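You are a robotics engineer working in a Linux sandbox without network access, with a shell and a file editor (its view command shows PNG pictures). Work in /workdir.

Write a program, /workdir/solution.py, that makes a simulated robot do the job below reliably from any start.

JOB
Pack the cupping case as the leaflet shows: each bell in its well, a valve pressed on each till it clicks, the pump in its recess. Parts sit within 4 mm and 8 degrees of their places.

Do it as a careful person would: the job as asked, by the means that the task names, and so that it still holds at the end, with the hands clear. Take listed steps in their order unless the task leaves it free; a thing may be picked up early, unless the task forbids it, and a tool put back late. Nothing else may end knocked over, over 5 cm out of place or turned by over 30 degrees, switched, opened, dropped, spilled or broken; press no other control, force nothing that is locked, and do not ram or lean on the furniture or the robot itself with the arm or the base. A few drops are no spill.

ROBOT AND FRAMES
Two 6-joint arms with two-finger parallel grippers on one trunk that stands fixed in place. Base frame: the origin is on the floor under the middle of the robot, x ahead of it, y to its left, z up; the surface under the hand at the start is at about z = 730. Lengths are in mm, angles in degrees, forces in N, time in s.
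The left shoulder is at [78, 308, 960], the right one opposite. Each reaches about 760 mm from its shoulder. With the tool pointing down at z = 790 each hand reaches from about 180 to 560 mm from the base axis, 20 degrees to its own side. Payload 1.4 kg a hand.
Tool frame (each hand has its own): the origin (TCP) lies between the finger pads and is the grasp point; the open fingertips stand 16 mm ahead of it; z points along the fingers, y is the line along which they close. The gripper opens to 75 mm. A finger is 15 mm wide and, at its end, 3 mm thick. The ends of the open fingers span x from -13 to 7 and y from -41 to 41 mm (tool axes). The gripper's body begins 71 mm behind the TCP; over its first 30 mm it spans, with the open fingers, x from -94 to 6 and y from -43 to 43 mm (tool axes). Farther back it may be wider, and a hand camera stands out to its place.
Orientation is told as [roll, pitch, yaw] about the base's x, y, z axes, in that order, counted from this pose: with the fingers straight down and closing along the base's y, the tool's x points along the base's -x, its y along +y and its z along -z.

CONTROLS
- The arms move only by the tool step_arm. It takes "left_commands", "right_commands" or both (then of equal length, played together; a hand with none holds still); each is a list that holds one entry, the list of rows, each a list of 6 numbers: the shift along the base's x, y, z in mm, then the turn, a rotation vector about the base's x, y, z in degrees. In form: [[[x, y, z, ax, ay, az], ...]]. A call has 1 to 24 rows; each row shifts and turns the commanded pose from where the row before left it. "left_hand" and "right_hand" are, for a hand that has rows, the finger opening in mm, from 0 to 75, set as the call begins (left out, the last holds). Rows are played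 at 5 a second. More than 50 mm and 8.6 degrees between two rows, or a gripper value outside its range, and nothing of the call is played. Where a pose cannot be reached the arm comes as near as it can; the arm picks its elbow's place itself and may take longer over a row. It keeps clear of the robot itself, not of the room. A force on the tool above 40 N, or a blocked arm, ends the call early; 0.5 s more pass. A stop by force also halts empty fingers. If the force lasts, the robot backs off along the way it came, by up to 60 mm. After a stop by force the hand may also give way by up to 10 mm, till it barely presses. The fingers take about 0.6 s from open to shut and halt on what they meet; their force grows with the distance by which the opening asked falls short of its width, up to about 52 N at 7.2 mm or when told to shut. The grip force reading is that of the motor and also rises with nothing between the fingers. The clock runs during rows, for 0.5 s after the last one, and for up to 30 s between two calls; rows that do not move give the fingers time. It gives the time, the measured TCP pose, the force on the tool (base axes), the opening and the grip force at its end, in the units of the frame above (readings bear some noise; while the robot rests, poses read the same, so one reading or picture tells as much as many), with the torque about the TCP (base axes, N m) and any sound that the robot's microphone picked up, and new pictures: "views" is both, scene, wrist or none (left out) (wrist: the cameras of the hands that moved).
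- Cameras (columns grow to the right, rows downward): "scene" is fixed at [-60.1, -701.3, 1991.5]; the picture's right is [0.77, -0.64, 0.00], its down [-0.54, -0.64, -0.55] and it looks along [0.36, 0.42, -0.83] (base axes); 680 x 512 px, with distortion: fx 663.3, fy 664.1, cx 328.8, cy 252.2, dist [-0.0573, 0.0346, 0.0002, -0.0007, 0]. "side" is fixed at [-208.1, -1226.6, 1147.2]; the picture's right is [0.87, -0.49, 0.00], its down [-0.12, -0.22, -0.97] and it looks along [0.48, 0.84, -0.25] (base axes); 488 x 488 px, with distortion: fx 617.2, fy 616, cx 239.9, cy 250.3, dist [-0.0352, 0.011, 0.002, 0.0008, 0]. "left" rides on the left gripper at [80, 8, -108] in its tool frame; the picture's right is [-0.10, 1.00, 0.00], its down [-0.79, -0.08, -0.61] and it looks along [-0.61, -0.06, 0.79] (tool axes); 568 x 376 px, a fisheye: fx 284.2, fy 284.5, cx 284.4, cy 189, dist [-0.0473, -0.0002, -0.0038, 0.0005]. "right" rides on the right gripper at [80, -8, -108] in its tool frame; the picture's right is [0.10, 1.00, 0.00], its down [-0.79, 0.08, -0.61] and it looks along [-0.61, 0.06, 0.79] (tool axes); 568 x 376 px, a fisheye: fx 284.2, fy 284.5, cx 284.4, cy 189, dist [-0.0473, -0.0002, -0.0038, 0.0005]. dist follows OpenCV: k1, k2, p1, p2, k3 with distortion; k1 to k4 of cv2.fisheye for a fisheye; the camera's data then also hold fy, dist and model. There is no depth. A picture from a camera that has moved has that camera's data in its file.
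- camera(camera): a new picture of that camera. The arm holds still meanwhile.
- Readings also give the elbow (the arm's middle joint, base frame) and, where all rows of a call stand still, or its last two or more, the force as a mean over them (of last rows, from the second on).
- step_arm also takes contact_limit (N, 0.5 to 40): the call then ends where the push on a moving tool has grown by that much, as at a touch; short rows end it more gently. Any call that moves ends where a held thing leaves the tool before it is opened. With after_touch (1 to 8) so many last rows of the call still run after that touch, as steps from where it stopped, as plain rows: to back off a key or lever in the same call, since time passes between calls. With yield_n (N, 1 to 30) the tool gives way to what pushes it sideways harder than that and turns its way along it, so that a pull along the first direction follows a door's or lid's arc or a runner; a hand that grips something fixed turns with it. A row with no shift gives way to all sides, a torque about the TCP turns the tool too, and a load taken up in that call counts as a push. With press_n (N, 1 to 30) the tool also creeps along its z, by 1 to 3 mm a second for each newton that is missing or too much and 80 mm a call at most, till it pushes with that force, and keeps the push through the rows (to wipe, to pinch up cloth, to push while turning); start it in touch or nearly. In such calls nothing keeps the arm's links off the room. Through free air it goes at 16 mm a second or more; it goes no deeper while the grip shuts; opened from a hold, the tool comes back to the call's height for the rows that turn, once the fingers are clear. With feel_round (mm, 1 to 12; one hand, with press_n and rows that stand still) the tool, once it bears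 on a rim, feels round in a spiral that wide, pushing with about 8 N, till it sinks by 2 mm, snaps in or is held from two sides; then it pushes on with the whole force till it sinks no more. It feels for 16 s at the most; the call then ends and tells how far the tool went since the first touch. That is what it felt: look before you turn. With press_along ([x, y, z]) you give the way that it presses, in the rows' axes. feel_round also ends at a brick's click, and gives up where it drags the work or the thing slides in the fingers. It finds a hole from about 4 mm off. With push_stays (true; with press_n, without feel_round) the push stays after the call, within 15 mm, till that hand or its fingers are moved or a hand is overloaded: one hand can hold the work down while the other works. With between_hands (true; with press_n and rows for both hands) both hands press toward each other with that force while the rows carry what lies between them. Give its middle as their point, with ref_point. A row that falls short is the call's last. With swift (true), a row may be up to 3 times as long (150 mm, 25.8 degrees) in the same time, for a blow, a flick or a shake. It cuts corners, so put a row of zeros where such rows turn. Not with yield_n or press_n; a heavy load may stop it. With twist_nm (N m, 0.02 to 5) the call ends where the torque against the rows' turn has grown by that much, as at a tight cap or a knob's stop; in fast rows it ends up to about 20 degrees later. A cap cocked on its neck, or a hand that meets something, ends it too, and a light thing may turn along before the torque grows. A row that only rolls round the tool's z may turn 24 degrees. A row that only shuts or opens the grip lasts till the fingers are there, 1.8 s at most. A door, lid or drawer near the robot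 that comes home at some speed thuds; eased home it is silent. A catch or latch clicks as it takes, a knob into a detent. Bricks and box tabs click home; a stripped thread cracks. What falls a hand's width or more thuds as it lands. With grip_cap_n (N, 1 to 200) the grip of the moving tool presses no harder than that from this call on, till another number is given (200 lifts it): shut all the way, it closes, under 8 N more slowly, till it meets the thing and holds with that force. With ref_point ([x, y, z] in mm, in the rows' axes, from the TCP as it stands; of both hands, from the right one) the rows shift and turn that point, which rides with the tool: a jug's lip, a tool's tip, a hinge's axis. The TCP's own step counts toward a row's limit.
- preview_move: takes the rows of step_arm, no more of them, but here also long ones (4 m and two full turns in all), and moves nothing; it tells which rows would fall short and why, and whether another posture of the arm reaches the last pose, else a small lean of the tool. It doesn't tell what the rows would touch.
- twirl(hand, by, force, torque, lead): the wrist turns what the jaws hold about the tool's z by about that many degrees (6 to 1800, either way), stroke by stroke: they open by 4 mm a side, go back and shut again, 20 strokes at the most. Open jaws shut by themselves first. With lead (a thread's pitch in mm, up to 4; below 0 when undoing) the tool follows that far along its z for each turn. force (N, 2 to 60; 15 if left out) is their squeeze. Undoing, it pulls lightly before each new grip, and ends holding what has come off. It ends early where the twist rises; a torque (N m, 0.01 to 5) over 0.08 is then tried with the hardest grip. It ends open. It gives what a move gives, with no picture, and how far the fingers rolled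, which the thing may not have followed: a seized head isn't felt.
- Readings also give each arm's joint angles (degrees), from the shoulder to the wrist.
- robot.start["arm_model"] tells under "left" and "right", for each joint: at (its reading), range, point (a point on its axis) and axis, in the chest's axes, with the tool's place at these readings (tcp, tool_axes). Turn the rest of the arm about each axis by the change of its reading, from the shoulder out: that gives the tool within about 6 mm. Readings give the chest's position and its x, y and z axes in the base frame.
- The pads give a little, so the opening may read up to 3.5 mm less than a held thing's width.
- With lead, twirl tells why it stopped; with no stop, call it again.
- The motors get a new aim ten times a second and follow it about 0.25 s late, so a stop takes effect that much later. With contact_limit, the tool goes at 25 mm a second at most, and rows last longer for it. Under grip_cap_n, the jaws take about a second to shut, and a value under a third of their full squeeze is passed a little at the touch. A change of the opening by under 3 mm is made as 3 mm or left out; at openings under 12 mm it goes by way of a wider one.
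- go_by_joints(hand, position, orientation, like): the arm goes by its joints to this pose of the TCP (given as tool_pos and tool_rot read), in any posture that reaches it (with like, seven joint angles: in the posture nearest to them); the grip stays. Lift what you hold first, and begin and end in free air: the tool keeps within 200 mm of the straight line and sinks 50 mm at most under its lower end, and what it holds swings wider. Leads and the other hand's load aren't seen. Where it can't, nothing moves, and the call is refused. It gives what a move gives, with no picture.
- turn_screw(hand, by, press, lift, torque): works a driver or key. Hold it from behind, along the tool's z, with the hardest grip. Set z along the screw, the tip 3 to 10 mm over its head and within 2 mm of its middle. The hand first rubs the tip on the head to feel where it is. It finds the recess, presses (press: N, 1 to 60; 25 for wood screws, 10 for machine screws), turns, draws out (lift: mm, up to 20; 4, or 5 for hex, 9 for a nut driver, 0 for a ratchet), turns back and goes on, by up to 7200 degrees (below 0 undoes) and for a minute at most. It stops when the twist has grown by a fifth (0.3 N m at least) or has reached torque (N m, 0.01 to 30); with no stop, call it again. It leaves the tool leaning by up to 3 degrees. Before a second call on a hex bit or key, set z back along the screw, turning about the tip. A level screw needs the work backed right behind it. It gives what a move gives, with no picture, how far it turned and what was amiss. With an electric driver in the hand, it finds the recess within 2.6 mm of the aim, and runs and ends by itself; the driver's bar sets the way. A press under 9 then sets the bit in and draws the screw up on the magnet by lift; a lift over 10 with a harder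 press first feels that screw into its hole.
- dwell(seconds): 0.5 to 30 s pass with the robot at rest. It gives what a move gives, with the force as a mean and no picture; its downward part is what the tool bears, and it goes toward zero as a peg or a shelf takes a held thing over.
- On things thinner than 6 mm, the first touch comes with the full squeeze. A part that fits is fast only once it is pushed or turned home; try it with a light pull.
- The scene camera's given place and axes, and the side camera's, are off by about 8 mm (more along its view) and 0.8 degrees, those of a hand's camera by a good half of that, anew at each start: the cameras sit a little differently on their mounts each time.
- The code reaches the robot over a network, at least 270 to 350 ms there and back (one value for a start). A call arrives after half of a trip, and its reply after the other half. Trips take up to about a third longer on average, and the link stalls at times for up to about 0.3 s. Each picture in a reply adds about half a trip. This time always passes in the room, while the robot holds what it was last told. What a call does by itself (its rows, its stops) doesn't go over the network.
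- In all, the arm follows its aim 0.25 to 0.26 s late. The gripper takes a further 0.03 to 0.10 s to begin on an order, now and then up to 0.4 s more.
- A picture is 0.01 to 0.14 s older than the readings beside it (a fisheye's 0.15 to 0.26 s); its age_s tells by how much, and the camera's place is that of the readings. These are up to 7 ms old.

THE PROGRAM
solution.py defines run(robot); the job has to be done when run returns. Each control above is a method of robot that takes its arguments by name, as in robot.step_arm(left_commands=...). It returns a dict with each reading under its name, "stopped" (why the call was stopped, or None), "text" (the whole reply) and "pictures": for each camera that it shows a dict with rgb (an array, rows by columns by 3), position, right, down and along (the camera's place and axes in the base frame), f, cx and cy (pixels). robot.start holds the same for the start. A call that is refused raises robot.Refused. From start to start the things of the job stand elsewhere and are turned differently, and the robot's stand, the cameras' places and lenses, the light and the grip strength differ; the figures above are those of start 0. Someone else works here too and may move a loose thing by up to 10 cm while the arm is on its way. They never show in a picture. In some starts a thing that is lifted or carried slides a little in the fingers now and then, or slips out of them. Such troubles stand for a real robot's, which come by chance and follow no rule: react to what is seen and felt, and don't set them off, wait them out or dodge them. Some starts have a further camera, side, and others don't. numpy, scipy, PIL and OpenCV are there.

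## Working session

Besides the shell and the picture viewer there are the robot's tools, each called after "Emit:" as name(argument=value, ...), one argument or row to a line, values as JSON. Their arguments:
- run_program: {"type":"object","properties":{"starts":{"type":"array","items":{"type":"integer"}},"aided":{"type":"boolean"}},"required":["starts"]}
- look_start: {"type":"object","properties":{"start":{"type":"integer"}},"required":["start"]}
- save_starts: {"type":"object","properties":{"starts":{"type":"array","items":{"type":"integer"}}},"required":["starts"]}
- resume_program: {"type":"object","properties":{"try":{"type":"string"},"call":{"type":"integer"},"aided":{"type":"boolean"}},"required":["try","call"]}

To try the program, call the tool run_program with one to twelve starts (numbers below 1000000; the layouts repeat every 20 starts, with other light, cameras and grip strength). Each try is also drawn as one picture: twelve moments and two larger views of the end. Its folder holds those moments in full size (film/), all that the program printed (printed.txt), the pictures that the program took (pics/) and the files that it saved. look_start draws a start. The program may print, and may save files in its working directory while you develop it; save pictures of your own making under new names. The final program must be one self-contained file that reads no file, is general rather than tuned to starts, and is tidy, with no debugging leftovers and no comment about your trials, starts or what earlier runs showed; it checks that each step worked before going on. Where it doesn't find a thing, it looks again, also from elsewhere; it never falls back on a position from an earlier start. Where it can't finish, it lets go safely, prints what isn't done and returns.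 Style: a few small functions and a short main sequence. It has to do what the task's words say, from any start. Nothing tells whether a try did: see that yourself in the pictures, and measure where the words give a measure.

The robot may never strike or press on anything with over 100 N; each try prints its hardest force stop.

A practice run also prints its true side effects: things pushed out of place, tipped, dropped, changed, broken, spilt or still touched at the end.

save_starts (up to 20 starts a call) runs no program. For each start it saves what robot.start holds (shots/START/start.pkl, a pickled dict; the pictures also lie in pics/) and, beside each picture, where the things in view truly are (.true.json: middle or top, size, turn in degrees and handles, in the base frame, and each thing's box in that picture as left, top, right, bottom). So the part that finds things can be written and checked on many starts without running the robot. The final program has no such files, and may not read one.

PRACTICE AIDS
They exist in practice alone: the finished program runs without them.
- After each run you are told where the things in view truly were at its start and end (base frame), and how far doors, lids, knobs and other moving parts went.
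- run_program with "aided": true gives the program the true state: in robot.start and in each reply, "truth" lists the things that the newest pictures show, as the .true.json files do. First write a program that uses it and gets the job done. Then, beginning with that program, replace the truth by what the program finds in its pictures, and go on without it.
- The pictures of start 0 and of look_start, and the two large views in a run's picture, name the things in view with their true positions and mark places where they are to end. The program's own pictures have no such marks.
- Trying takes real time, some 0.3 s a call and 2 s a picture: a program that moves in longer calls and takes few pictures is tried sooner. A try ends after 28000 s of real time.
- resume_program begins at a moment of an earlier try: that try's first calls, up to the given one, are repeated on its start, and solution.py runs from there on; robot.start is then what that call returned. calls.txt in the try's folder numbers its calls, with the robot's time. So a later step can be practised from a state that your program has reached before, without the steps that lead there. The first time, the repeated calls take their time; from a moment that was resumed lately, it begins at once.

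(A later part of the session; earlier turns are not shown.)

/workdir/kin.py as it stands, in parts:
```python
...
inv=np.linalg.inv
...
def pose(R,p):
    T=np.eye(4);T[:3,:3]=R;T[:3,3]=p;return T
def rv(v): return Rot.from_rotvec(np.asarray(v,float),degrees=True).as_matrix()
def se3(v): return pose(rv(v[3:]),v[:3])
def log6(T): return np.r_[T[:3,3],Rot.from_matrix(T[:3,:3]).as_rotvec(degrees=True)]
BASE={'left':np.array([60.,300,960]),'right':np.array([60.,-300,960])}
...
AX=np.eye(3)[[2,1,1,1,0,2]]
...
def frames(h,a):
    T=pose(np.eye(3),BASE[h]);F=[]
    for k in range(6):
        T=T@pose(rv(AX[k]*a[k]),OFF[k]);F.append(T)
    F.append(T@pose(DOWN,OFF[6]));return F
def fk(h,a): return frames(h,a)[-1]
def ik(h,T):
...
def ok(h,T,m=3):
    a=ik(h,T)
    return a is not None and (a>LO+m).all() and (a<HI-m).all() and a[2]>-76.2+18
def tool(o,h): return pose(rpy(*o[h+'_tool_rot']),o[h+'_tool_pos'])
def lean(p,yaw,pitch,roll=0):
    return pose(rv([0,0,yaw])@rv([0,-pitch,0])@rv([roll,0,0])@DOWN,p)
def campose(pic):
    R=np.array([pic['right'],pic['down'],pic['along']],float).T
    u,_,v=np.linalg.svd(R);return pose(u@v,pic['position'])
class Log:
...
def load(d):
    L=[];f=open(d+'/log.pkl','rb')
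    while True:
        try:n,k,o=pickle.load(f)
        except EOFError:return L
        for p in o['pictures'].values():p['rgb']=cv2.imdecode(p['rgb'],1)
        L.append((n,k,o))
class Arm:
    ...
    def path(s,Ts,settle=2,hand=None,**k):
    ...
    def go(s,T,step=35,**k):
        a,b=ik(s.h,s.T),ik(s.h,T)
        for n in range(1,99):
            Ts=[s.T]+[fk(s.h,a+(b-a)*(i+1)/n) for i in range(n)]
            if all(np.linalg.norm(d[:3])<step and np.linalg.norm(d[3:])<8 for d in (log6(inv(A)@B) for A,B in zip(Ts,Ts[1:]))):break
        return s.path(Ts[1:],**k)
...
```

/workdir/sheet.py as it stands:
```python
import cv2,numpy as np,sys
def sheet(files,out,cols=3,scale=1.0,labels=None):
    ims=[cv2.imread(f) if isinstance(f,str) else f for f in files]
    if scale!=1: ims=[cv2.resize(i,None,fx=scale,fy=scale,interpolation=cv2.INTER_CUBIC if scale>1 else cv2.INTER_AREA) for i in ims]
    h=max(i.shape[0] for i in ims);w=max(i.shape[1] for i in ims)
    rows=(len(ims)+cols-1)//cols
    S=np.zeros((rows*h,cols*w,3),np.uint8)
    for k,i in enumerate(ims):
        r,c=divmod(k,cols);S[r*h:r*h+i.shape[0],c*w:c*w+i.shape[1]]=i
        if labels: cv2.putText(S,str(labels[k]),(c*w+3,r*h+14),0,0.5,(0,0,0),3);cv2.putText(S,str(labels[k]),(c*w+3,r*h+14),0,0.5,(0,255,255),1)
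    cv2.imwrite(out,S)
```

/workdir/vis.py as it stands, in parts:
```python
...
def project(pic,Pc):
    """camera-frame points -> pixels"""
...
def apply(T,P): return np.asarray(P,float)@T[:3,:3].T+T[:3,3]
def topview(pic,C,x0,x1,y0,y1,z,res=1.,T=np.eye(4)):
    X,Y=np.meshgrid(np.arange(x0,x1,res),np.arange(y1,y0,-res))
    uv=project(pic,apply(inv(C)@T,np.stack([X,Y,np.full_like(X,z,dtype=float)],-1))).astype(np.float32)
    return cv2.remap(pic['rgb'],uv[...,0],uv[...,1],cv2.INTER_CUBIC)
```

View /workdir/v/a.png

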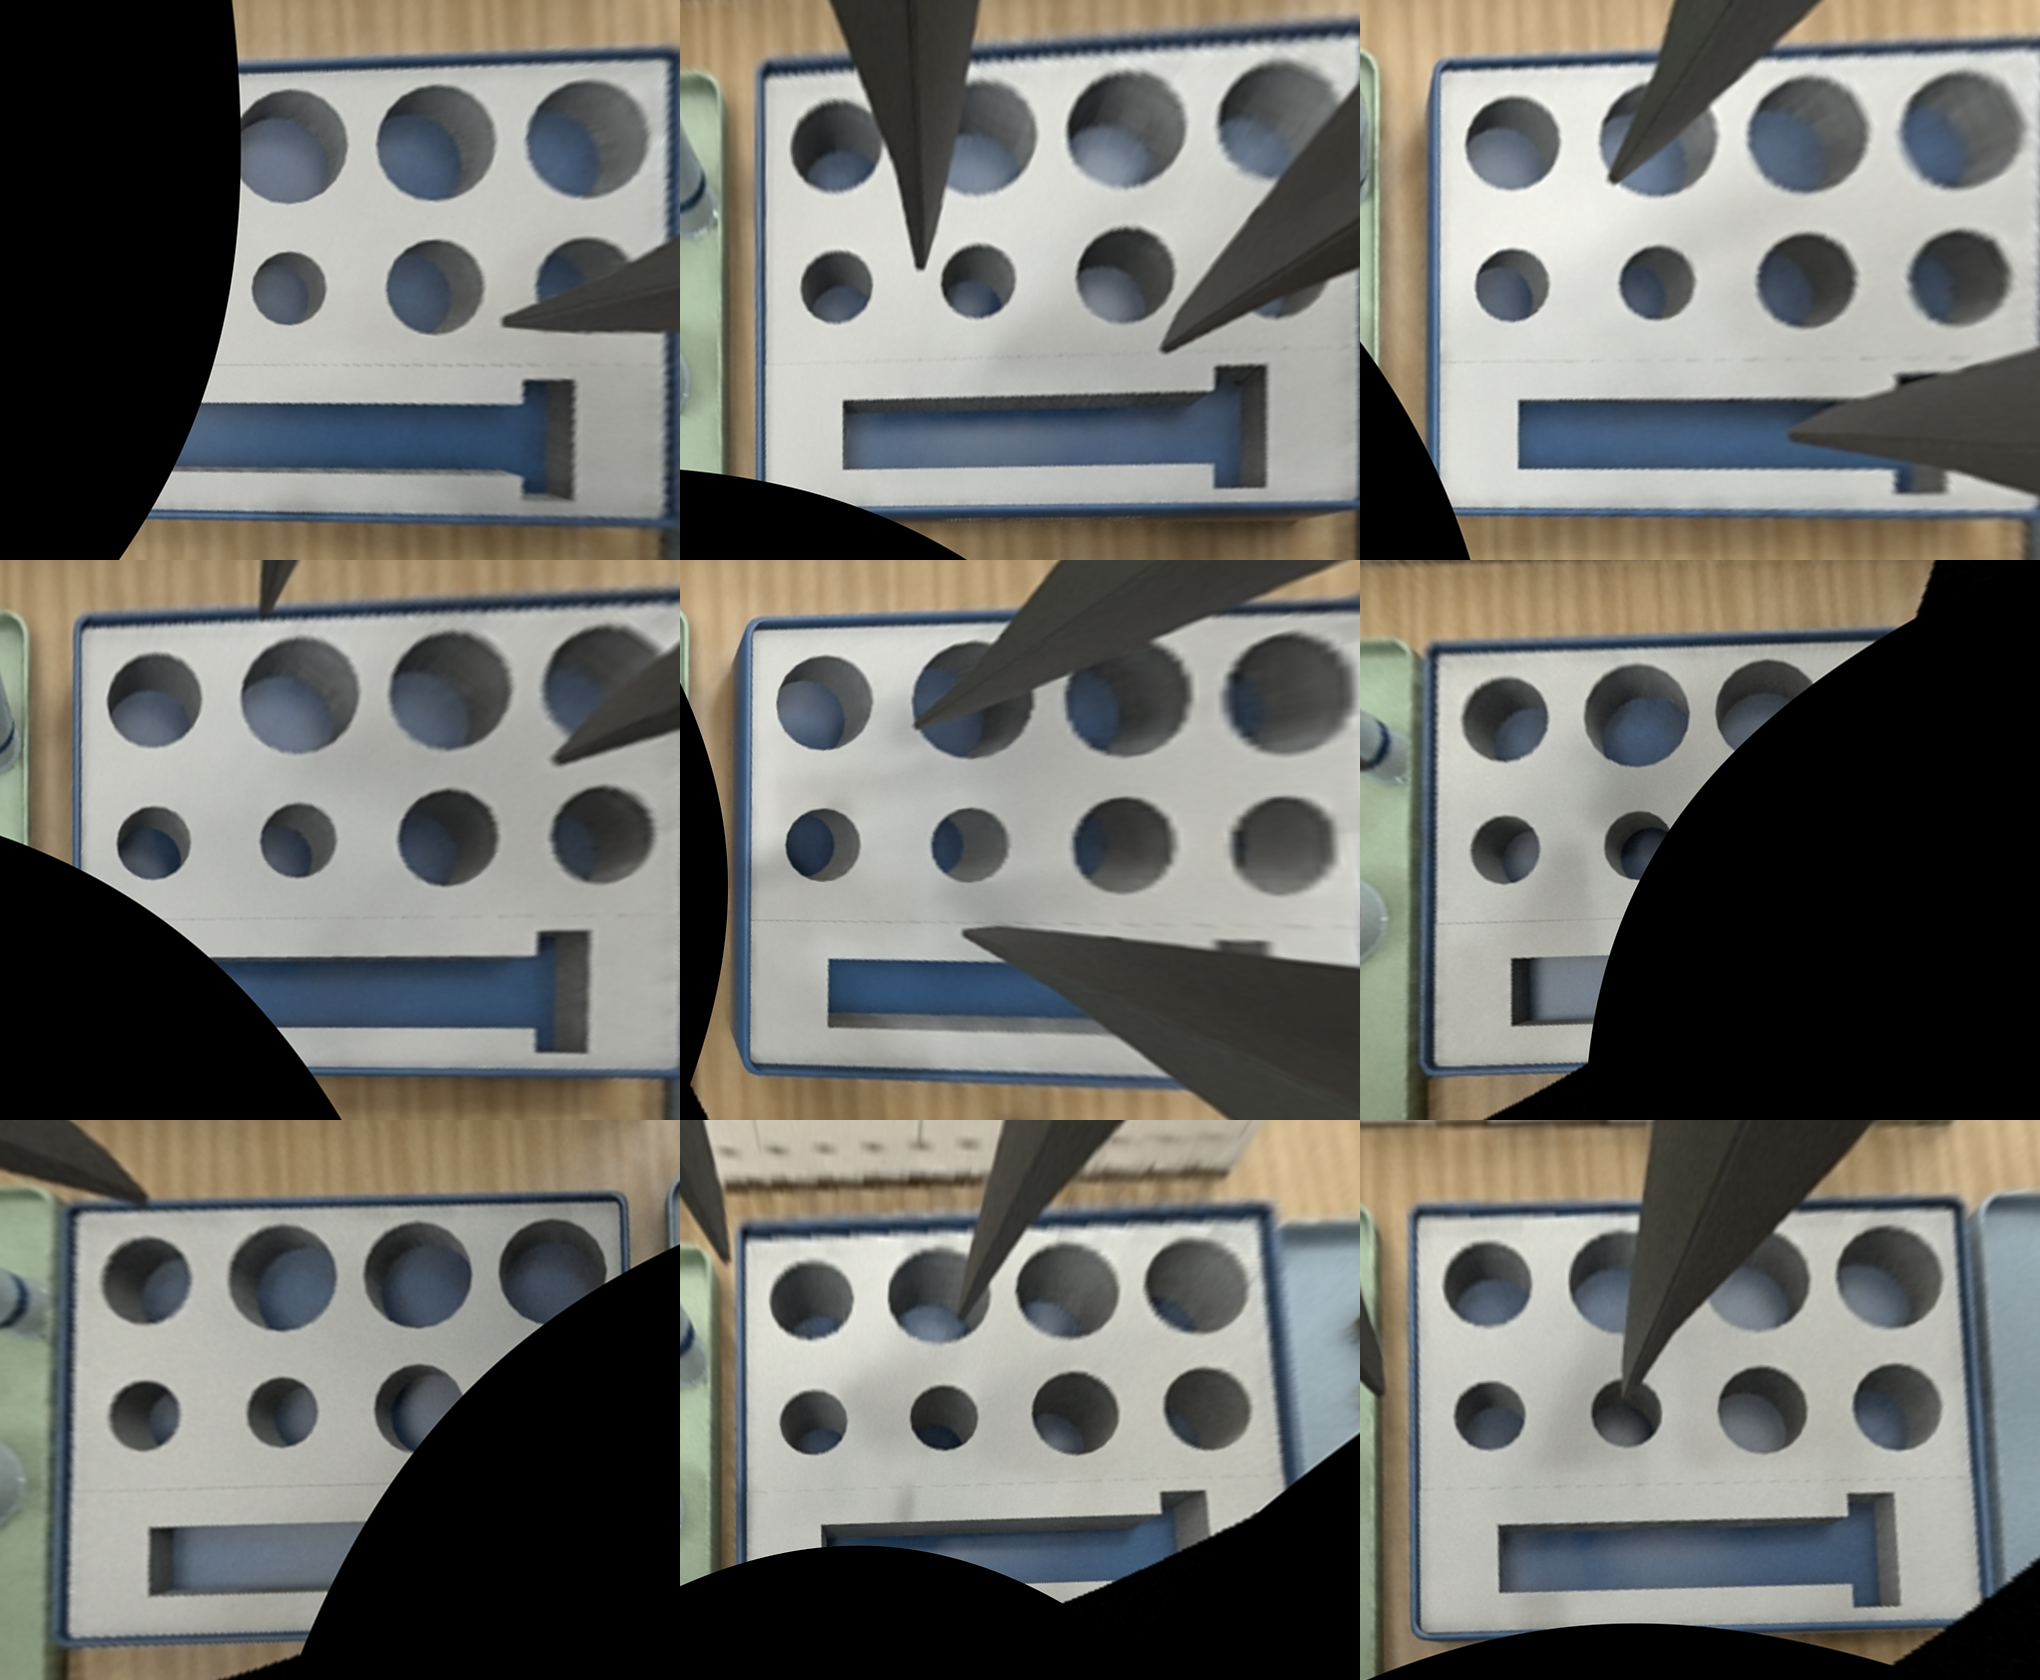

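```bash
cd /workdir; cat >> vis.py <<'E'
from scipy.optimize import least_squares
from scipy.ndimage import map_coordinates, gaussian_filter1d
G0=dict(px=70,y1=66,y2=-4,rL=28,rM=23,rS=18,yr=-74,x0=-100,x1=76,x2=100,w=17,hw=29,ox=142,oy=109.5)
def case_model(g=G0):
    P=[];N=[];I=[]
    for k,(i,y,r) in enumerate([(-1.5,'y1','rM'),(-.5,'y1','rL'),(.5,'y1','rL'),(1.5,'y1','rL'),(-1.5,'y2','rS'),(-.5,'y2','rS'),(.5,'y2','rM'),(1.5,'y2','rM')]):
        for a in np.arange(32)*np.pi/16:
            n=np.array([np.cos(a),np.sin(a),0]);P.append(np.array([i*g['px'],g[y],0])+n*g[r]);N.append(n);I.append(k)
    y=g['yr'];w=g['w'];h=g['hw']
    c=[(g['x0'],y-w),(g['x1'],y-w),(g['x1'],y-h),(g['x2'],y-h),(g['x2'],y+h),(g['x1'],y+h),(g['x1'],y+w),(g['x0'],y+w)]
    for k,(a,b,m) in enumerate(zip(c,c[1:]+c[:1],(30,1,3,9,3,1,30,5))):
        a=np.r_[a,0.];b=np.r_[b,0.];d=(b-a)/np.linalg.norm(b-a)
        for t in (np.arange(m)+1)/(m+1):P.append(a+(b-a)*t);N.append([d[1],-d[0],0]);I.append(8+k)
    return np.array(P),np.array(N),np.array(I)
def sample(img,uv): return map_coordinates(img,[uv[...,1],uv[...,0]],order=1,mode='constant',cval=np.nan)
def find_edges(pic,img,T,P,N,w,thr=12):
    """T: model->camera. returns pixel of edge, image normal, strength"""
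    u=project(pic,apply(T,P));tn=project(pic,apply(T,P+np.cross([0,0,1],N)*.5))-u
    n=np.stack([tn[:,1],-tn[:,0]],1);n/=np.linalg.norm(n,axis=1)[:,None]
    o=project(pic,apply(T,P+N*.5))-u;sc=(o*n).sum(1)*2;n*=np.sign(sc)[:,None]
    W=np.maximum(2.,w*np.abs(sc));t=np.arange(-W.max()-2,W.max()+2.1,.5)
    pr=sample(img,u[:,None]+n[:,None]*t[None,:,None])
    gr=np.nan_to_num(gaussian_filter1d(pr,1.5,axis=1,order=1))*2
    s=np.where(np.abs(t)[None]<=W[:,None],gr,0);k=s.argmax(1).clip(1,len(t)-2);r=np.arange(len(P))
    a,b,c=gr[r,k-1],gr[r,k],gr[r,k+1];good=(b>thr)&(b>=a)&(b>=c)
    d=t[k]+.5*np.where(good,.5*(a-c)/np.minimum(a-2*b+c,-1e-6),0)
    return u+n*d[:,None],n,good
def gray(pic):
    g=pic['rgb'].astype(np.float32).mean(2);v,u=np.indices(g.shape)
    g[np.hypot(u-pic['cx'],v-pic['cy'])>283]=np.nan
    return g
def fit_case(pic,T,g=G0,ws=(10,8,5,3,2,1.5)):
    P,N,I=case_model(g);img=gray(pic)
    for w in ws:
        e,n,good=find_edges(pic,img,T,P,N,w)
        if good.sum()<30:return None
        f=lambda x:np.r_[((project(pic,apply(se3(x)@T,P[good]))-e[good])*n[good]).sum(1),x/20]
        s=least_squares(f,np.zeros(6),loss='cauchy',f_scale=w*.3,max_nfev=15);T=se3(s.x)@T
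    r=s.fun[:-6];inl=np.abs(r)<1;idx=np.where(good)[0][inl]
    return T,idx,e[idx],n[idx],np.sqrt(np.mean(r[inl]**2))
def init_case(pic,T):
    P,N,I=case_model();img=gray(pic);best=[]
    X,Y=np.meshgrid(np.arange(-200,200,2.),np.arange(-170,170,2.))
    top=sample(img,project(pic,apply(T,np.stack([X,Y,0*X],-1))))
    gx=np.nan_to_num(cv2.Sobel(top,-1,1,0));gy=np.nan_to_num(cv2.Sobel(top,-1,0,1));m=np.hypot(gx,gy)+60
    gx=cv2.GaussianBlur(gx/m,(0,0),1.5);gy=cv2.GaussianBlur(gy/m,(0,0),1.5)
    for s in (.94,1,1.06):
      for a in (-4,0,4):
        R=rv([0,0,a]);Q=P@R.T*s;M=N@R.T
        for dx in range(-40,41,2):
            i=np.round((Q[:,0]+dx+200)/2).astype(int)[None];dys=np.arange(-40,41,2);j=np.round((Q[:,1][None]+dys[:,None]+170)/2).astype(int)
            sc=(gx[j,i]*M[:,0]+gy[j,i]*M[:,1]).sum(1);best.append((sc.max(),s,a,dx,dys[sc.argmax()]))
    _,s,a,dx,dy=max(best)
    T=T@pose(rv([0,0,a]),[dx,dy,0]);T[:3,3]/=s
    return T
E
cat > an1.py <<'E'
from vis import *
from sheet import *
out={};ims=[]
for s in (0,9,16):
    L=load(f'runs/004_start{s}');c=[t for t in L[0][2]['truth'] if t['name']=='cupping case'][0]
    K=pose(rv([0,0,c['yaw']]),c['centre'][:2]+[758]);D=[]
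    for i,(n,k,o) in enumerate(L[:36]):
        for h,p in o['pictures'].items():
            if i==0: continue
            C=campose(p);r=fit_case(p,init_case(p,inv(C)@K))
            if r is None: print('fail');continue
            print(s,i,h,len(r[1]),round(r[4],2),log6(inv(C)@K@inv(r[0])))
            D.append((h,p,o,r))
    out[s]=(K,D)
pickle.dump(out,open('an1.pkl','wb'))
E
python3 an1.py | awk 'NR%3==0'
```

```text
0 5 left 236 0.51 [ 5.94 -5.68  5.    0.98 -0.12  0.12]
0 8 left 189 0.41 [9.34 0.36 6.98 0.87 0.62 1.4 ]
0 11 left 214 0.44 [10.07 -1.84  5.76  1.19  0.13  1.24]
0 14 left 197 0.42 [ 6.86 -4.02  1.53  1.32  0.21  0.34]
0 17 left 159 0.51 [ 1.75 -5.94 -0.1   1.29 -0.06 -0.54]
0 21 right 204 0.16 [ 9.32  1.34 -5.77 -1.3  -2.12 -0.5 ]
0 24 right 186 0.46 [ 3.01 -5.31  2.17 -1.93 -1.4  -0.56]
0 27 right 241 0.56 [10.87 -4.6   2.73 -1.91 -2.59 -0.72]
0 30 right 171 0.43 [ 1.88 -6.82 -0.42 -2.13 -1.54 -0.72]
0 33 right 170 0.41 [ 6.38 -2.49  3.35 -1.69 -2.45  0.63]
9 3 left 150 0.45 [8.37 7.92 7.96 2.41 1.   2.17]
9 6 left 256 0.16 [18.8  -9.9  -7.87  3.57 -3.4  -0.38]
9 9 left 201 0.51 [25.51 -3.8  10.48  2.54 -0.27  3.31]
9 12 left 261 0.17 [  8.95 -13.17 -10.45   1.63  -3.76  -2.01]
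9 15 left 243 0.19 [14.56 -6.13 -7.03  4.45 -2.87 -1.07]
9 18 left 241 0.16 [19.03 -7.95 -8.41  3.37 -3.09 -0.41]
9 22 right 160 0.4 [ 5.82  4.58 -8.52  2.98 -3.32 -4.16]
9 25 right 212 0.43 [ 1.8  14.72 -8.36  5.42 -0.75 -2.34]
9 28 right 120 0.42 [ 0.77 -1.33 -7.11  1.19 -2.33 -4.6 ]
9 31 right 257 0.18 [-12.07   9.81 -17.37   3.79   0.37  -1.69]
9 34 right 214 0.44 [ -9.2   16.06 -14.26   4.9   -0.63  -2.39]
16 4 left 176 0.43 [-14.28  -2.87   1.51  -0.19   2.51  -2.46]
16 7 left 174 0.52 [-4.84 -4.33  3.75 -0.59  0.64 -2.44]
16 10 left 264 0.15 [-4.23 -1.76 -1.88  0.56  2.   -1.38]
16 13 left 216 0.52 [-9.45 -5.07  2.3  -0.51  1.51 -2.55]
16 16 left 236 0.16 [-6.83 -0.71 -0.44  0.64  1.86 -2.4 ]
16 20 right 246 0.19 [ 5.23 -3.   -8.59 -1.56 -1.24  0.98]
16 23 right 139 0.43 [  2.86 -10.8    1.58  -2.53  -1.41   1.34]
16 26 right 216 0.45 [12.95 -0.93 -0.92 -1.02 -2.77 -0.12]
16 29 right 215 0.4 [-2.26  0.98 -4.61 -0.28 -0.69  2.08]
16 32 right 245 0.53 [12.28 -7.44 -0.37 -2.11 -2.08 -0.  ]
16 35 right 162 0.16 [ 8.72 -3.61 -7.12 -1.36 -1.4   0.84]
```

```bash
cd /workdir; cat > an2.py <<'E'
from vis import *
from sheet import *
out=pickle.load(open('an1.pkl','rb'));P,N,I=case_model()
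ims=[]
for h,p,o,r in out[0][1][1:24:4]:
    T=r[0];e,n,good=find_edges(p,gray(p),T,P,N,4);u=project(p,apply(T,P))
    d=((e-u)*n).sum(1);print(round(r[4],2),np.array([np.median(d[good&(I==k)]) if (good&(I==k)).any() else np.nan for k in range(16)]))
    im=cv2.resize(p['rgb'][...,::-1],None,fx=1.2,fy=1.2)
    for a,b,g,dd in zip(u,e,good,d):
        if g: cv2.circle(im,tuple(np.int32((a+.5)*1.2)),1,(0,255,0) if abs(dd)<.5 else (0,0,255),-1)
    ims.append(im)
sheet(ims,'v/a.png',3)
E
python3 an2.py
```

```text
0.41 [-0.78 -0.21 -0.53 -0.01 -1.06 -0.76 -0.27 -2.46  0.01  0.12 -0.11 -0.07 -0.18 -0.03 -0.16  0.36]
0.41 [-0.03  0.17 -0.57 -0.12 -1.32 -1.   -0.17  0.02  0.05  0.37  0.15 -0.01 -0.22  0.15 -0.18  0.13]
0.16 [-0.14 -0.12 -0.11 -0.09  0.02  0.   -0.04 -0.02   nan -0.1    nan  0.13 -3.47 -0.39 -3.94  2.47]
0.18 [-0.09 -0.12 -0.05 -0.16  0.08  0.07 -0.04 -0.06  5.71 -0.13   nan  0.1  -4.07 -0.25 -5.52  3.97]
0.16 [-0.12 -0.13 -0.08 -0.   -0.1   0.03 -0.06   nan   nan   nan   nan   nan   nan   nan -3.76  1.21]
0.49 [-0.09 -0.26 -0.55  0.57  1.15 -0.04 -0.68  1.83 -0.01  0.09 -2.29   nan -1.48  0.81 -0.52 -0.15]
```

View /workdir/v/a.png

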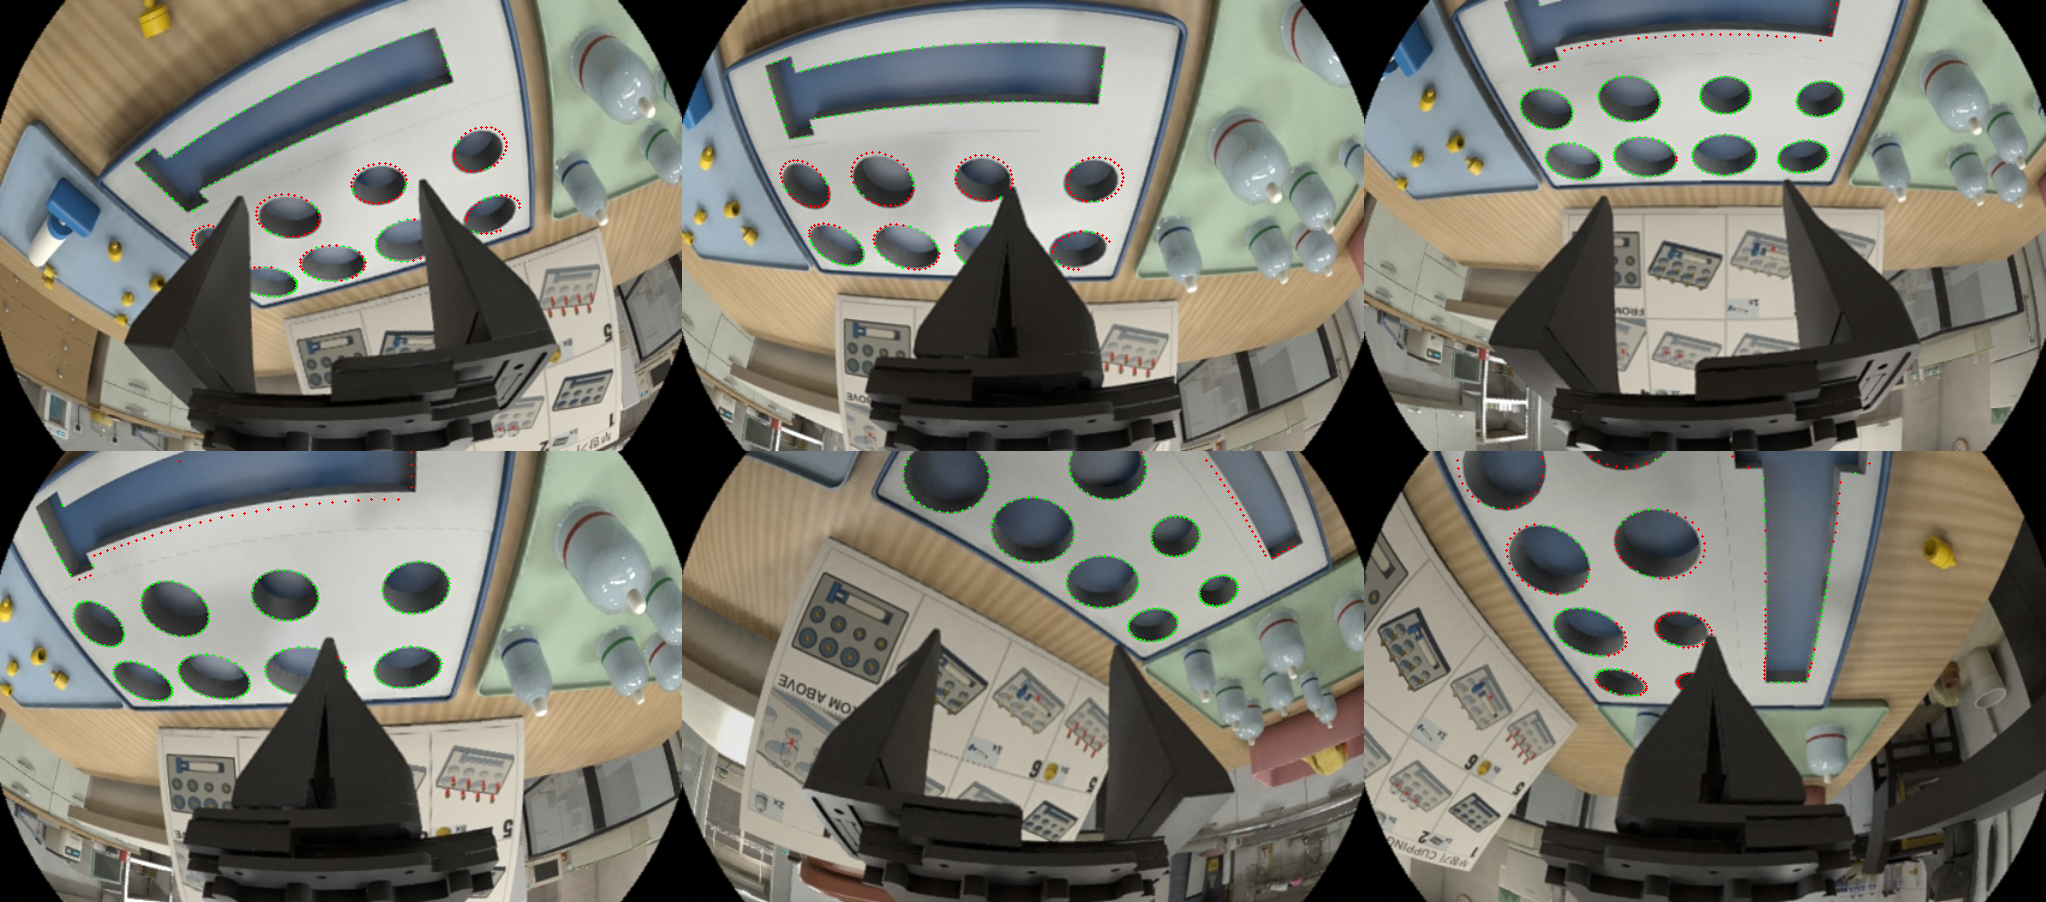

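```bash
cd /workdir; cat > an3.py <<'E'
from vis import *
from sheet import *
out=pickle.load(open('an1.pkl','rb'))
g=dict(G0,yr=-77.5,x0=-100.5,x1=76,x2=100.5);keys=['y1','rL','rM','rS','yr','x0','x1','x2','w','hw']
for it in range(2):
    V=[]
    for s,(K,D) in out.items():
        for i,(h,p,o,r) in enumerate(D):
            r=fit_case(p,r[0],g,ws=(6,4,2,1.5));D[i]=(h,p,o,r);V.append((p,r))
    # Schur: linearise
    A=[];b=[]
    for p,(T,idx,e,n,rms) in V:
        def f(x):
            gg=dict(g);gg.update({k:g[k]+v for k,v in zip(keys,x[7:])})
            return ((project(p,apply(se3(x[:6])@T,case_model(gg)[0][idx]))-e)*n).sum(1)+x[6]
        r0=f(np.zeros(17));J=np.array([(f(np.eye(17)[k]*.01)-r0)/.01 for k in range(17)]).T
        Q=np.linalg.qr(J[:,:6])[0];A.append(J[:,6:]-Q@(Q.T@J[:,6:]));b.append(r0-Q@(Q.T@r0))
    x=np.linalg.lstsq(np.vstack(A),-np.concatenate(b),rcond=None)[0]
    g.update({k:round(float(g[k]+v),2) for k,v in zip(keys,x[1:])});print(x[0],g,np.mean([r[4] for p,r in V]),max(r[4] for p,r in V))
pickle.dump(out,open('an1.pkl','wb'))
ims=[]
for h,p,o,r in out[0][1][1:24:6]:
    im=topview(p,inv(r[0]),-160,160,-125,125,0,1/3)[...,::-1].copy()
    cv2.rectangle(im,(15*3,int(12.5*3)),(305*3,int(237.5*3)),(0,0,255),1);ims.append(im)
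sheet(ims,'v/a.png',2)
E
python3 an3.py
```

```text
-0.2327977416480907 {'px': 70, 'y1': 65.96, 'y2': -4, 'rL': 28.13, 'rM': 23.17, 'rS': 18.2, 'yr': -77.97, 'x0': -102.11, 'x1': 76.07, 'x2': 100.57, 'w': 17.5, 'hw': 29.47, 'ox': 142, 'oy': 109.5} 0.24234020753174434 0.33461210239366773
-0.23544193786149317 {'px': 70, 'y1': 65.97, 'y2': -4, 'rL': 28.13, 'rM': 23.17, 'rS': 18.2, 'yr': -77.98, 'x0': -102.09, 'x1': 76.08, 'x2': 100.57, 'w': 17.51, 'hw': 29.48, 'ox': 142, 'oy': 109.5} 0.2671143544404141 0.32001606931273013
```

View /workdir/v/a.png

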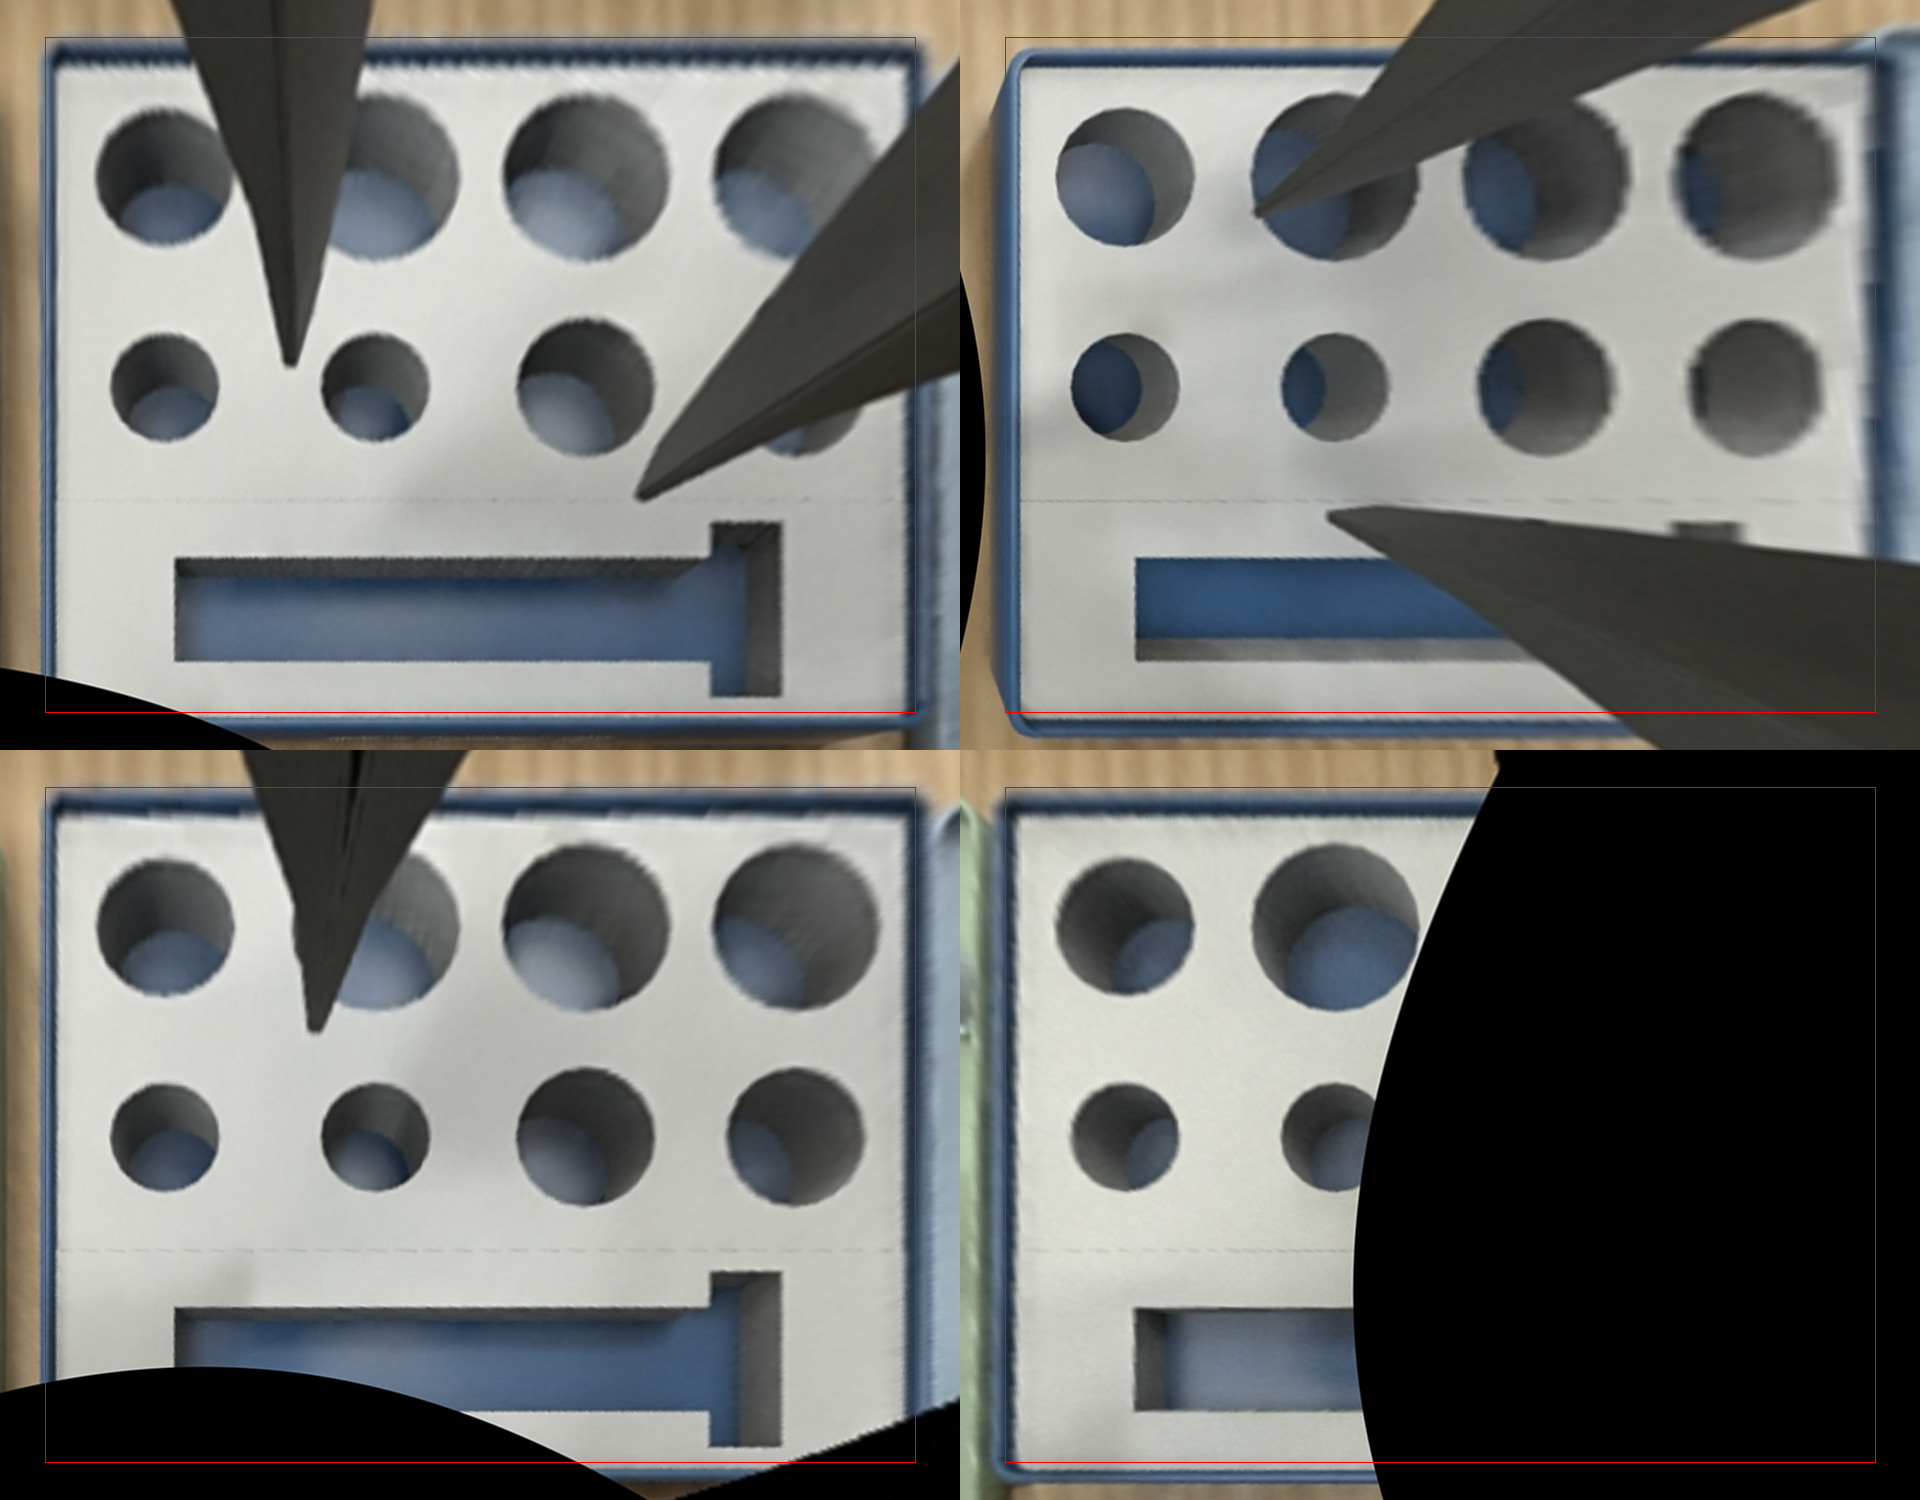

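```bash
cd /workdir; sed -i 's/^G0=.*/G0=dict(px=70,y1=72,y2=2,rL=28.15,rM=23.15,rS=18.2,yr=-72,x0=-102.1,x1=76.1,x2=100.55,w=17.5,hw=29.5)/; s/return u+n\*d\[:,None\],n,good/return u+n*(d[:,None]+.23),n,good/' vis.py; python3 an1.py > /dev/null; cat > an4.py <<'E'
from vis import *
import sys
out=pickle.load(open('an1.pkl','rb'))
def torques(h,a):
    F=frames(h,a);m=[(1,[0,0,132],1.2),(2,[125,0,45],1.1),(3,[20,0,-40],.45),(4,[0,0,-20],.4),(5,[0,0,-70],.7)]
    t=np.zeros(6)
    for k,c,w in m:
        p=apply(F[k],c)
        for j in range(k+1): t[j]+=np.cross(p-F[j][:3,3],[0,0,-9.81e-3*w])@(F[j][:3,:3]@AX[j])
    return t
for s,(K,D) in out.items():
  L=load(f'runs/004_start{s}');tt=[o['t'] for n,k,o in L]
  for hh in ('left','right'):
    V=[]
    for h,p,o,r in D:
        if h!=hh: continue
        a=ik(h,tool(o,h));ap=ik(h,tool(L[tt.index(o['t'])-1][2],h))
        V.append((a,inv(tool(o,h))@campose(p),inv(r[0]),torques(h,a),np.clip((a-ap)/1.5,-1,1),r[4],len(r[1])))
    for name,use in (('off',(0,0,0)),('sag',(1,0,0)),('sag+lash',(1,1,0)),('sag+lash+sgn',(1,1,1))):
        def res(x):
            R=[]
            for a,M,C,t,sg,_,_ in V:
                d=x[:6]+use[0]*x[12:18]*t+use[1]*x[18:24]*sg+use[2]*x[28:34]*np.tanh(t/.1)
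                Cm=fk(hh,a+d)@se3(x[6:12])@M
                Ct=K@se3([*x[24:27],0,0,x[27]])@C
                R.append(log6(inv(Cm@inv(M))@Ct@inv(M)))
            return np.array(R)
        f=lambda x:np.r_[(res(x)/[.5,.5,.5,.15,.15,.15]).ravel(),x[:6]/2,x[6:9]/4,x[9:12]/.5,x[12:18]/.5,x[18:24]/.5,x[24:28]/[.5,.5,2,.4],x[28:34]/.5]
        x=least_squares(f,np.zeros(34)).x
        print(s,hh,name,'rms',np.sqrt((res(x)**2).mean(0)))
        if name=='sag+lash': print('    off',x[:6],'cam',x[6:12],'\n    sag',x[12:18],'lash',x[18:24],'K',x[24:28])
E
python3 an4.py
```

```text
0 left off rms [0.85 1.12 0.78 0.17 0.07 0.09]
0 left sag rms [0.84 1.06 0.75 0.18 0.06 0.1 ]
0 left sag+lash rms [0.57 0.45 0.77 0.18 0.06 0.1 ]
    off [ 0.24  2.65 -1.49  1.59  1.45 -0.2 ] cam [-3.02  4.09 -1.36  0.02 -0.18 -0.04] 
    sag [-0.   -0.1   0.09  0.03  0.22 -0.  ] lash [-0.15  0.04  0.02 -0.02  0.   -0.05] K [-1.19 -1.31 -3.44  0.26]
0 left sag+lash+sgn rms [0.57 0.45 0.77 0.18 0.07 0.1 ]
0 right off rms [0.74 0.92 0.75 0.14 0.16 0.13]
0 right sag rms [0.62 0.79 0.38 0.09 0.14 0.13]
0 right sag+lash rms [0.32 0.36 0.38 0.1  0.12 0.11]
    off [ 0.66 -3.19  2.05 -1.96 -1.62 -1.38] cam [-2.5  -1.66 -1.06 -0.01 -0.22  0.11] 
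    sag [ 0.    0.14 -0.05  0.34  0.26  0.  ] lash [-0.11  0.01  0.01  0.02 -0.12 -0.01] K [-0.46  1.12  0.94  0.32]
0 right sag+lash+sgn rms [0.32 0.37 0.38 0.1  0.12 0.11]
9 left off rms [1.12 1.74 1.51 0.14 0.3  0.13]
9 left sag rms [1.01 1.44 1.38 0.19 0.31 0.12]
9 left sag+lash rms [1.2  1.02 1.28 0.17 0.29 0.11]
    off [ 1.69  3.59 -3.87  4.87 -0.41 -2.18] cam [-0.88 -0.97  3.74  0.24 -0.1   0.15] 
    sag [ 0.   -0.09  0.12  0.93 -1.18 -0.  ] lash [-0.14 -0.07 -0.04  0.   -0.04 -0.  ] K [ 3.31 -3.16 -4.78  0.86]
9 left sag+lash+sgn rms [1.18 0.93 1.28 0.2  0.29 0.12]
9 right off rms [0.98 1.39 0.5  0.17 0.16 0.13]
9 right sag rms [0.92 1.26 0.34 0.17 0.17 0.12]
9 right sag+lash rms [0.64 0.69 0.41 0.13 0.17 0.12]
    off [-0.24  2.33 -4.08  3.68 -2.58  0.54] cam [ 7.38 -3.4  -9.44 -0.24  0.07  0.01] 
    sag [ 0.   -0.07  0.33  0.18 -0.06  0.  ] lash [-0.21 -0.02  0.04 -0.06 -0.09 -0.01] K [ 2.44  1.66 -3.01 -1.11]
9 right sag+lash+sgn rms [0.51 0.74 0.41 0.12 0.15 0.12]
16 left off rms [0.9  0.95 0.93 0.12 0.18 0.18]
16 left sag rms [0.77 0.91 0.82 0.07 0.13 0.17]
16 left sag+lash rms [0.44 0.45 0.84 0.07 0.13 0.15]
    off [ 0.23  0.51 -2.21  0.42  0.45  2.53] cam [-4.36  0.98  0.64  0.24 -0.06 -0.17] 
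    sag [ 0.   -0.    0.38  0.18 -0.19  0.  ] lash [-0.13 -0.04 -0.04 -0.06 -0.05 -0.01] K [-0.08 -0.13 -2.45  0.03]
16 left sag+lash+sgn rms [0.41 0.46 0.84 0.07 0.11 0.15]
16 right off rms [0.89 0.89 0.75 0.13 0.11 0.15]
16 right sag rms [0.73 0.84 0.57 0.12 0.11 0.14]
16 right sag+lash rms [0.64 0.67 0.52 0.11 0.11 0.09]
    off [ 0.09 -2.69  2.61 -1.58 -0.4  -1.56] cam [ 0.37 -1.59 -0.58 -0.01 -0.42  0.12] 
    sag [-0.    0.12 -0.21  0.5   0.22 -0.  ] lash [-0.08 -0.03 -0.06  0.05 -0.06 -0.11] K [-1.46  1.79  2.36  0.03]
16 right sag+lash+sgn rms [0.59 0.64 0.52 0.1  0.13 0.09]
```

```bash
cd /workdir; cat > solution.py <<'E'
import sys; sys.path.insert(0,'/workdir')
from kin import *
def run(robot):
    robot=Log(robot)
    c=[t for t in robot.start['truth'] if t['name']=='cupping case'][0]['centre']
    A={h:Arm(robot,h) for h in ('left','right')}
    park={h:lean([300,s*380,930],0,0) for h,s in (('left',1),('right',-1))}
    for h in A: A[h].go(park[h])
    rng=np.random.default_rng(1)
    for h in A:
        a=A[h];n=0
        while n<10:
            p=np.array(c)+[rng.uniform(-80,60),rng.uniform(-70,70),0];p[2]=rng.uniform(790,860)
            b=p-BASE[h];y=np.degrees(np.arctan2(b[1],b[0]))
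            T=lean(p,y+rng.uniform(-60,60),rng.uniform(-15,25),rng.uniform(-8,8))
            if not ok(h,T): continue
            a.go(T,views='wrist',hand=[75,75,75,75,75,75,40,17,17,4][n],settle=4);n+=1
        a.go(park[h],hand=75)
    l,r=A['left'],A['right']
    r.go(lean([380,-60,900],0,0),hand=17)
    l.go(lean([380,200,920],-90,35))
    for p in ([380,70,950],[400,40,930],[350,60,1000],[440,100,1020]):
        T=lean(p,-70,75)
        if ok('left',T): l.go(T,views='wrist')
        else: print('no',p)
    l.go(lean([380,200,920],-90,35))
E
```

```text
(no output)
```

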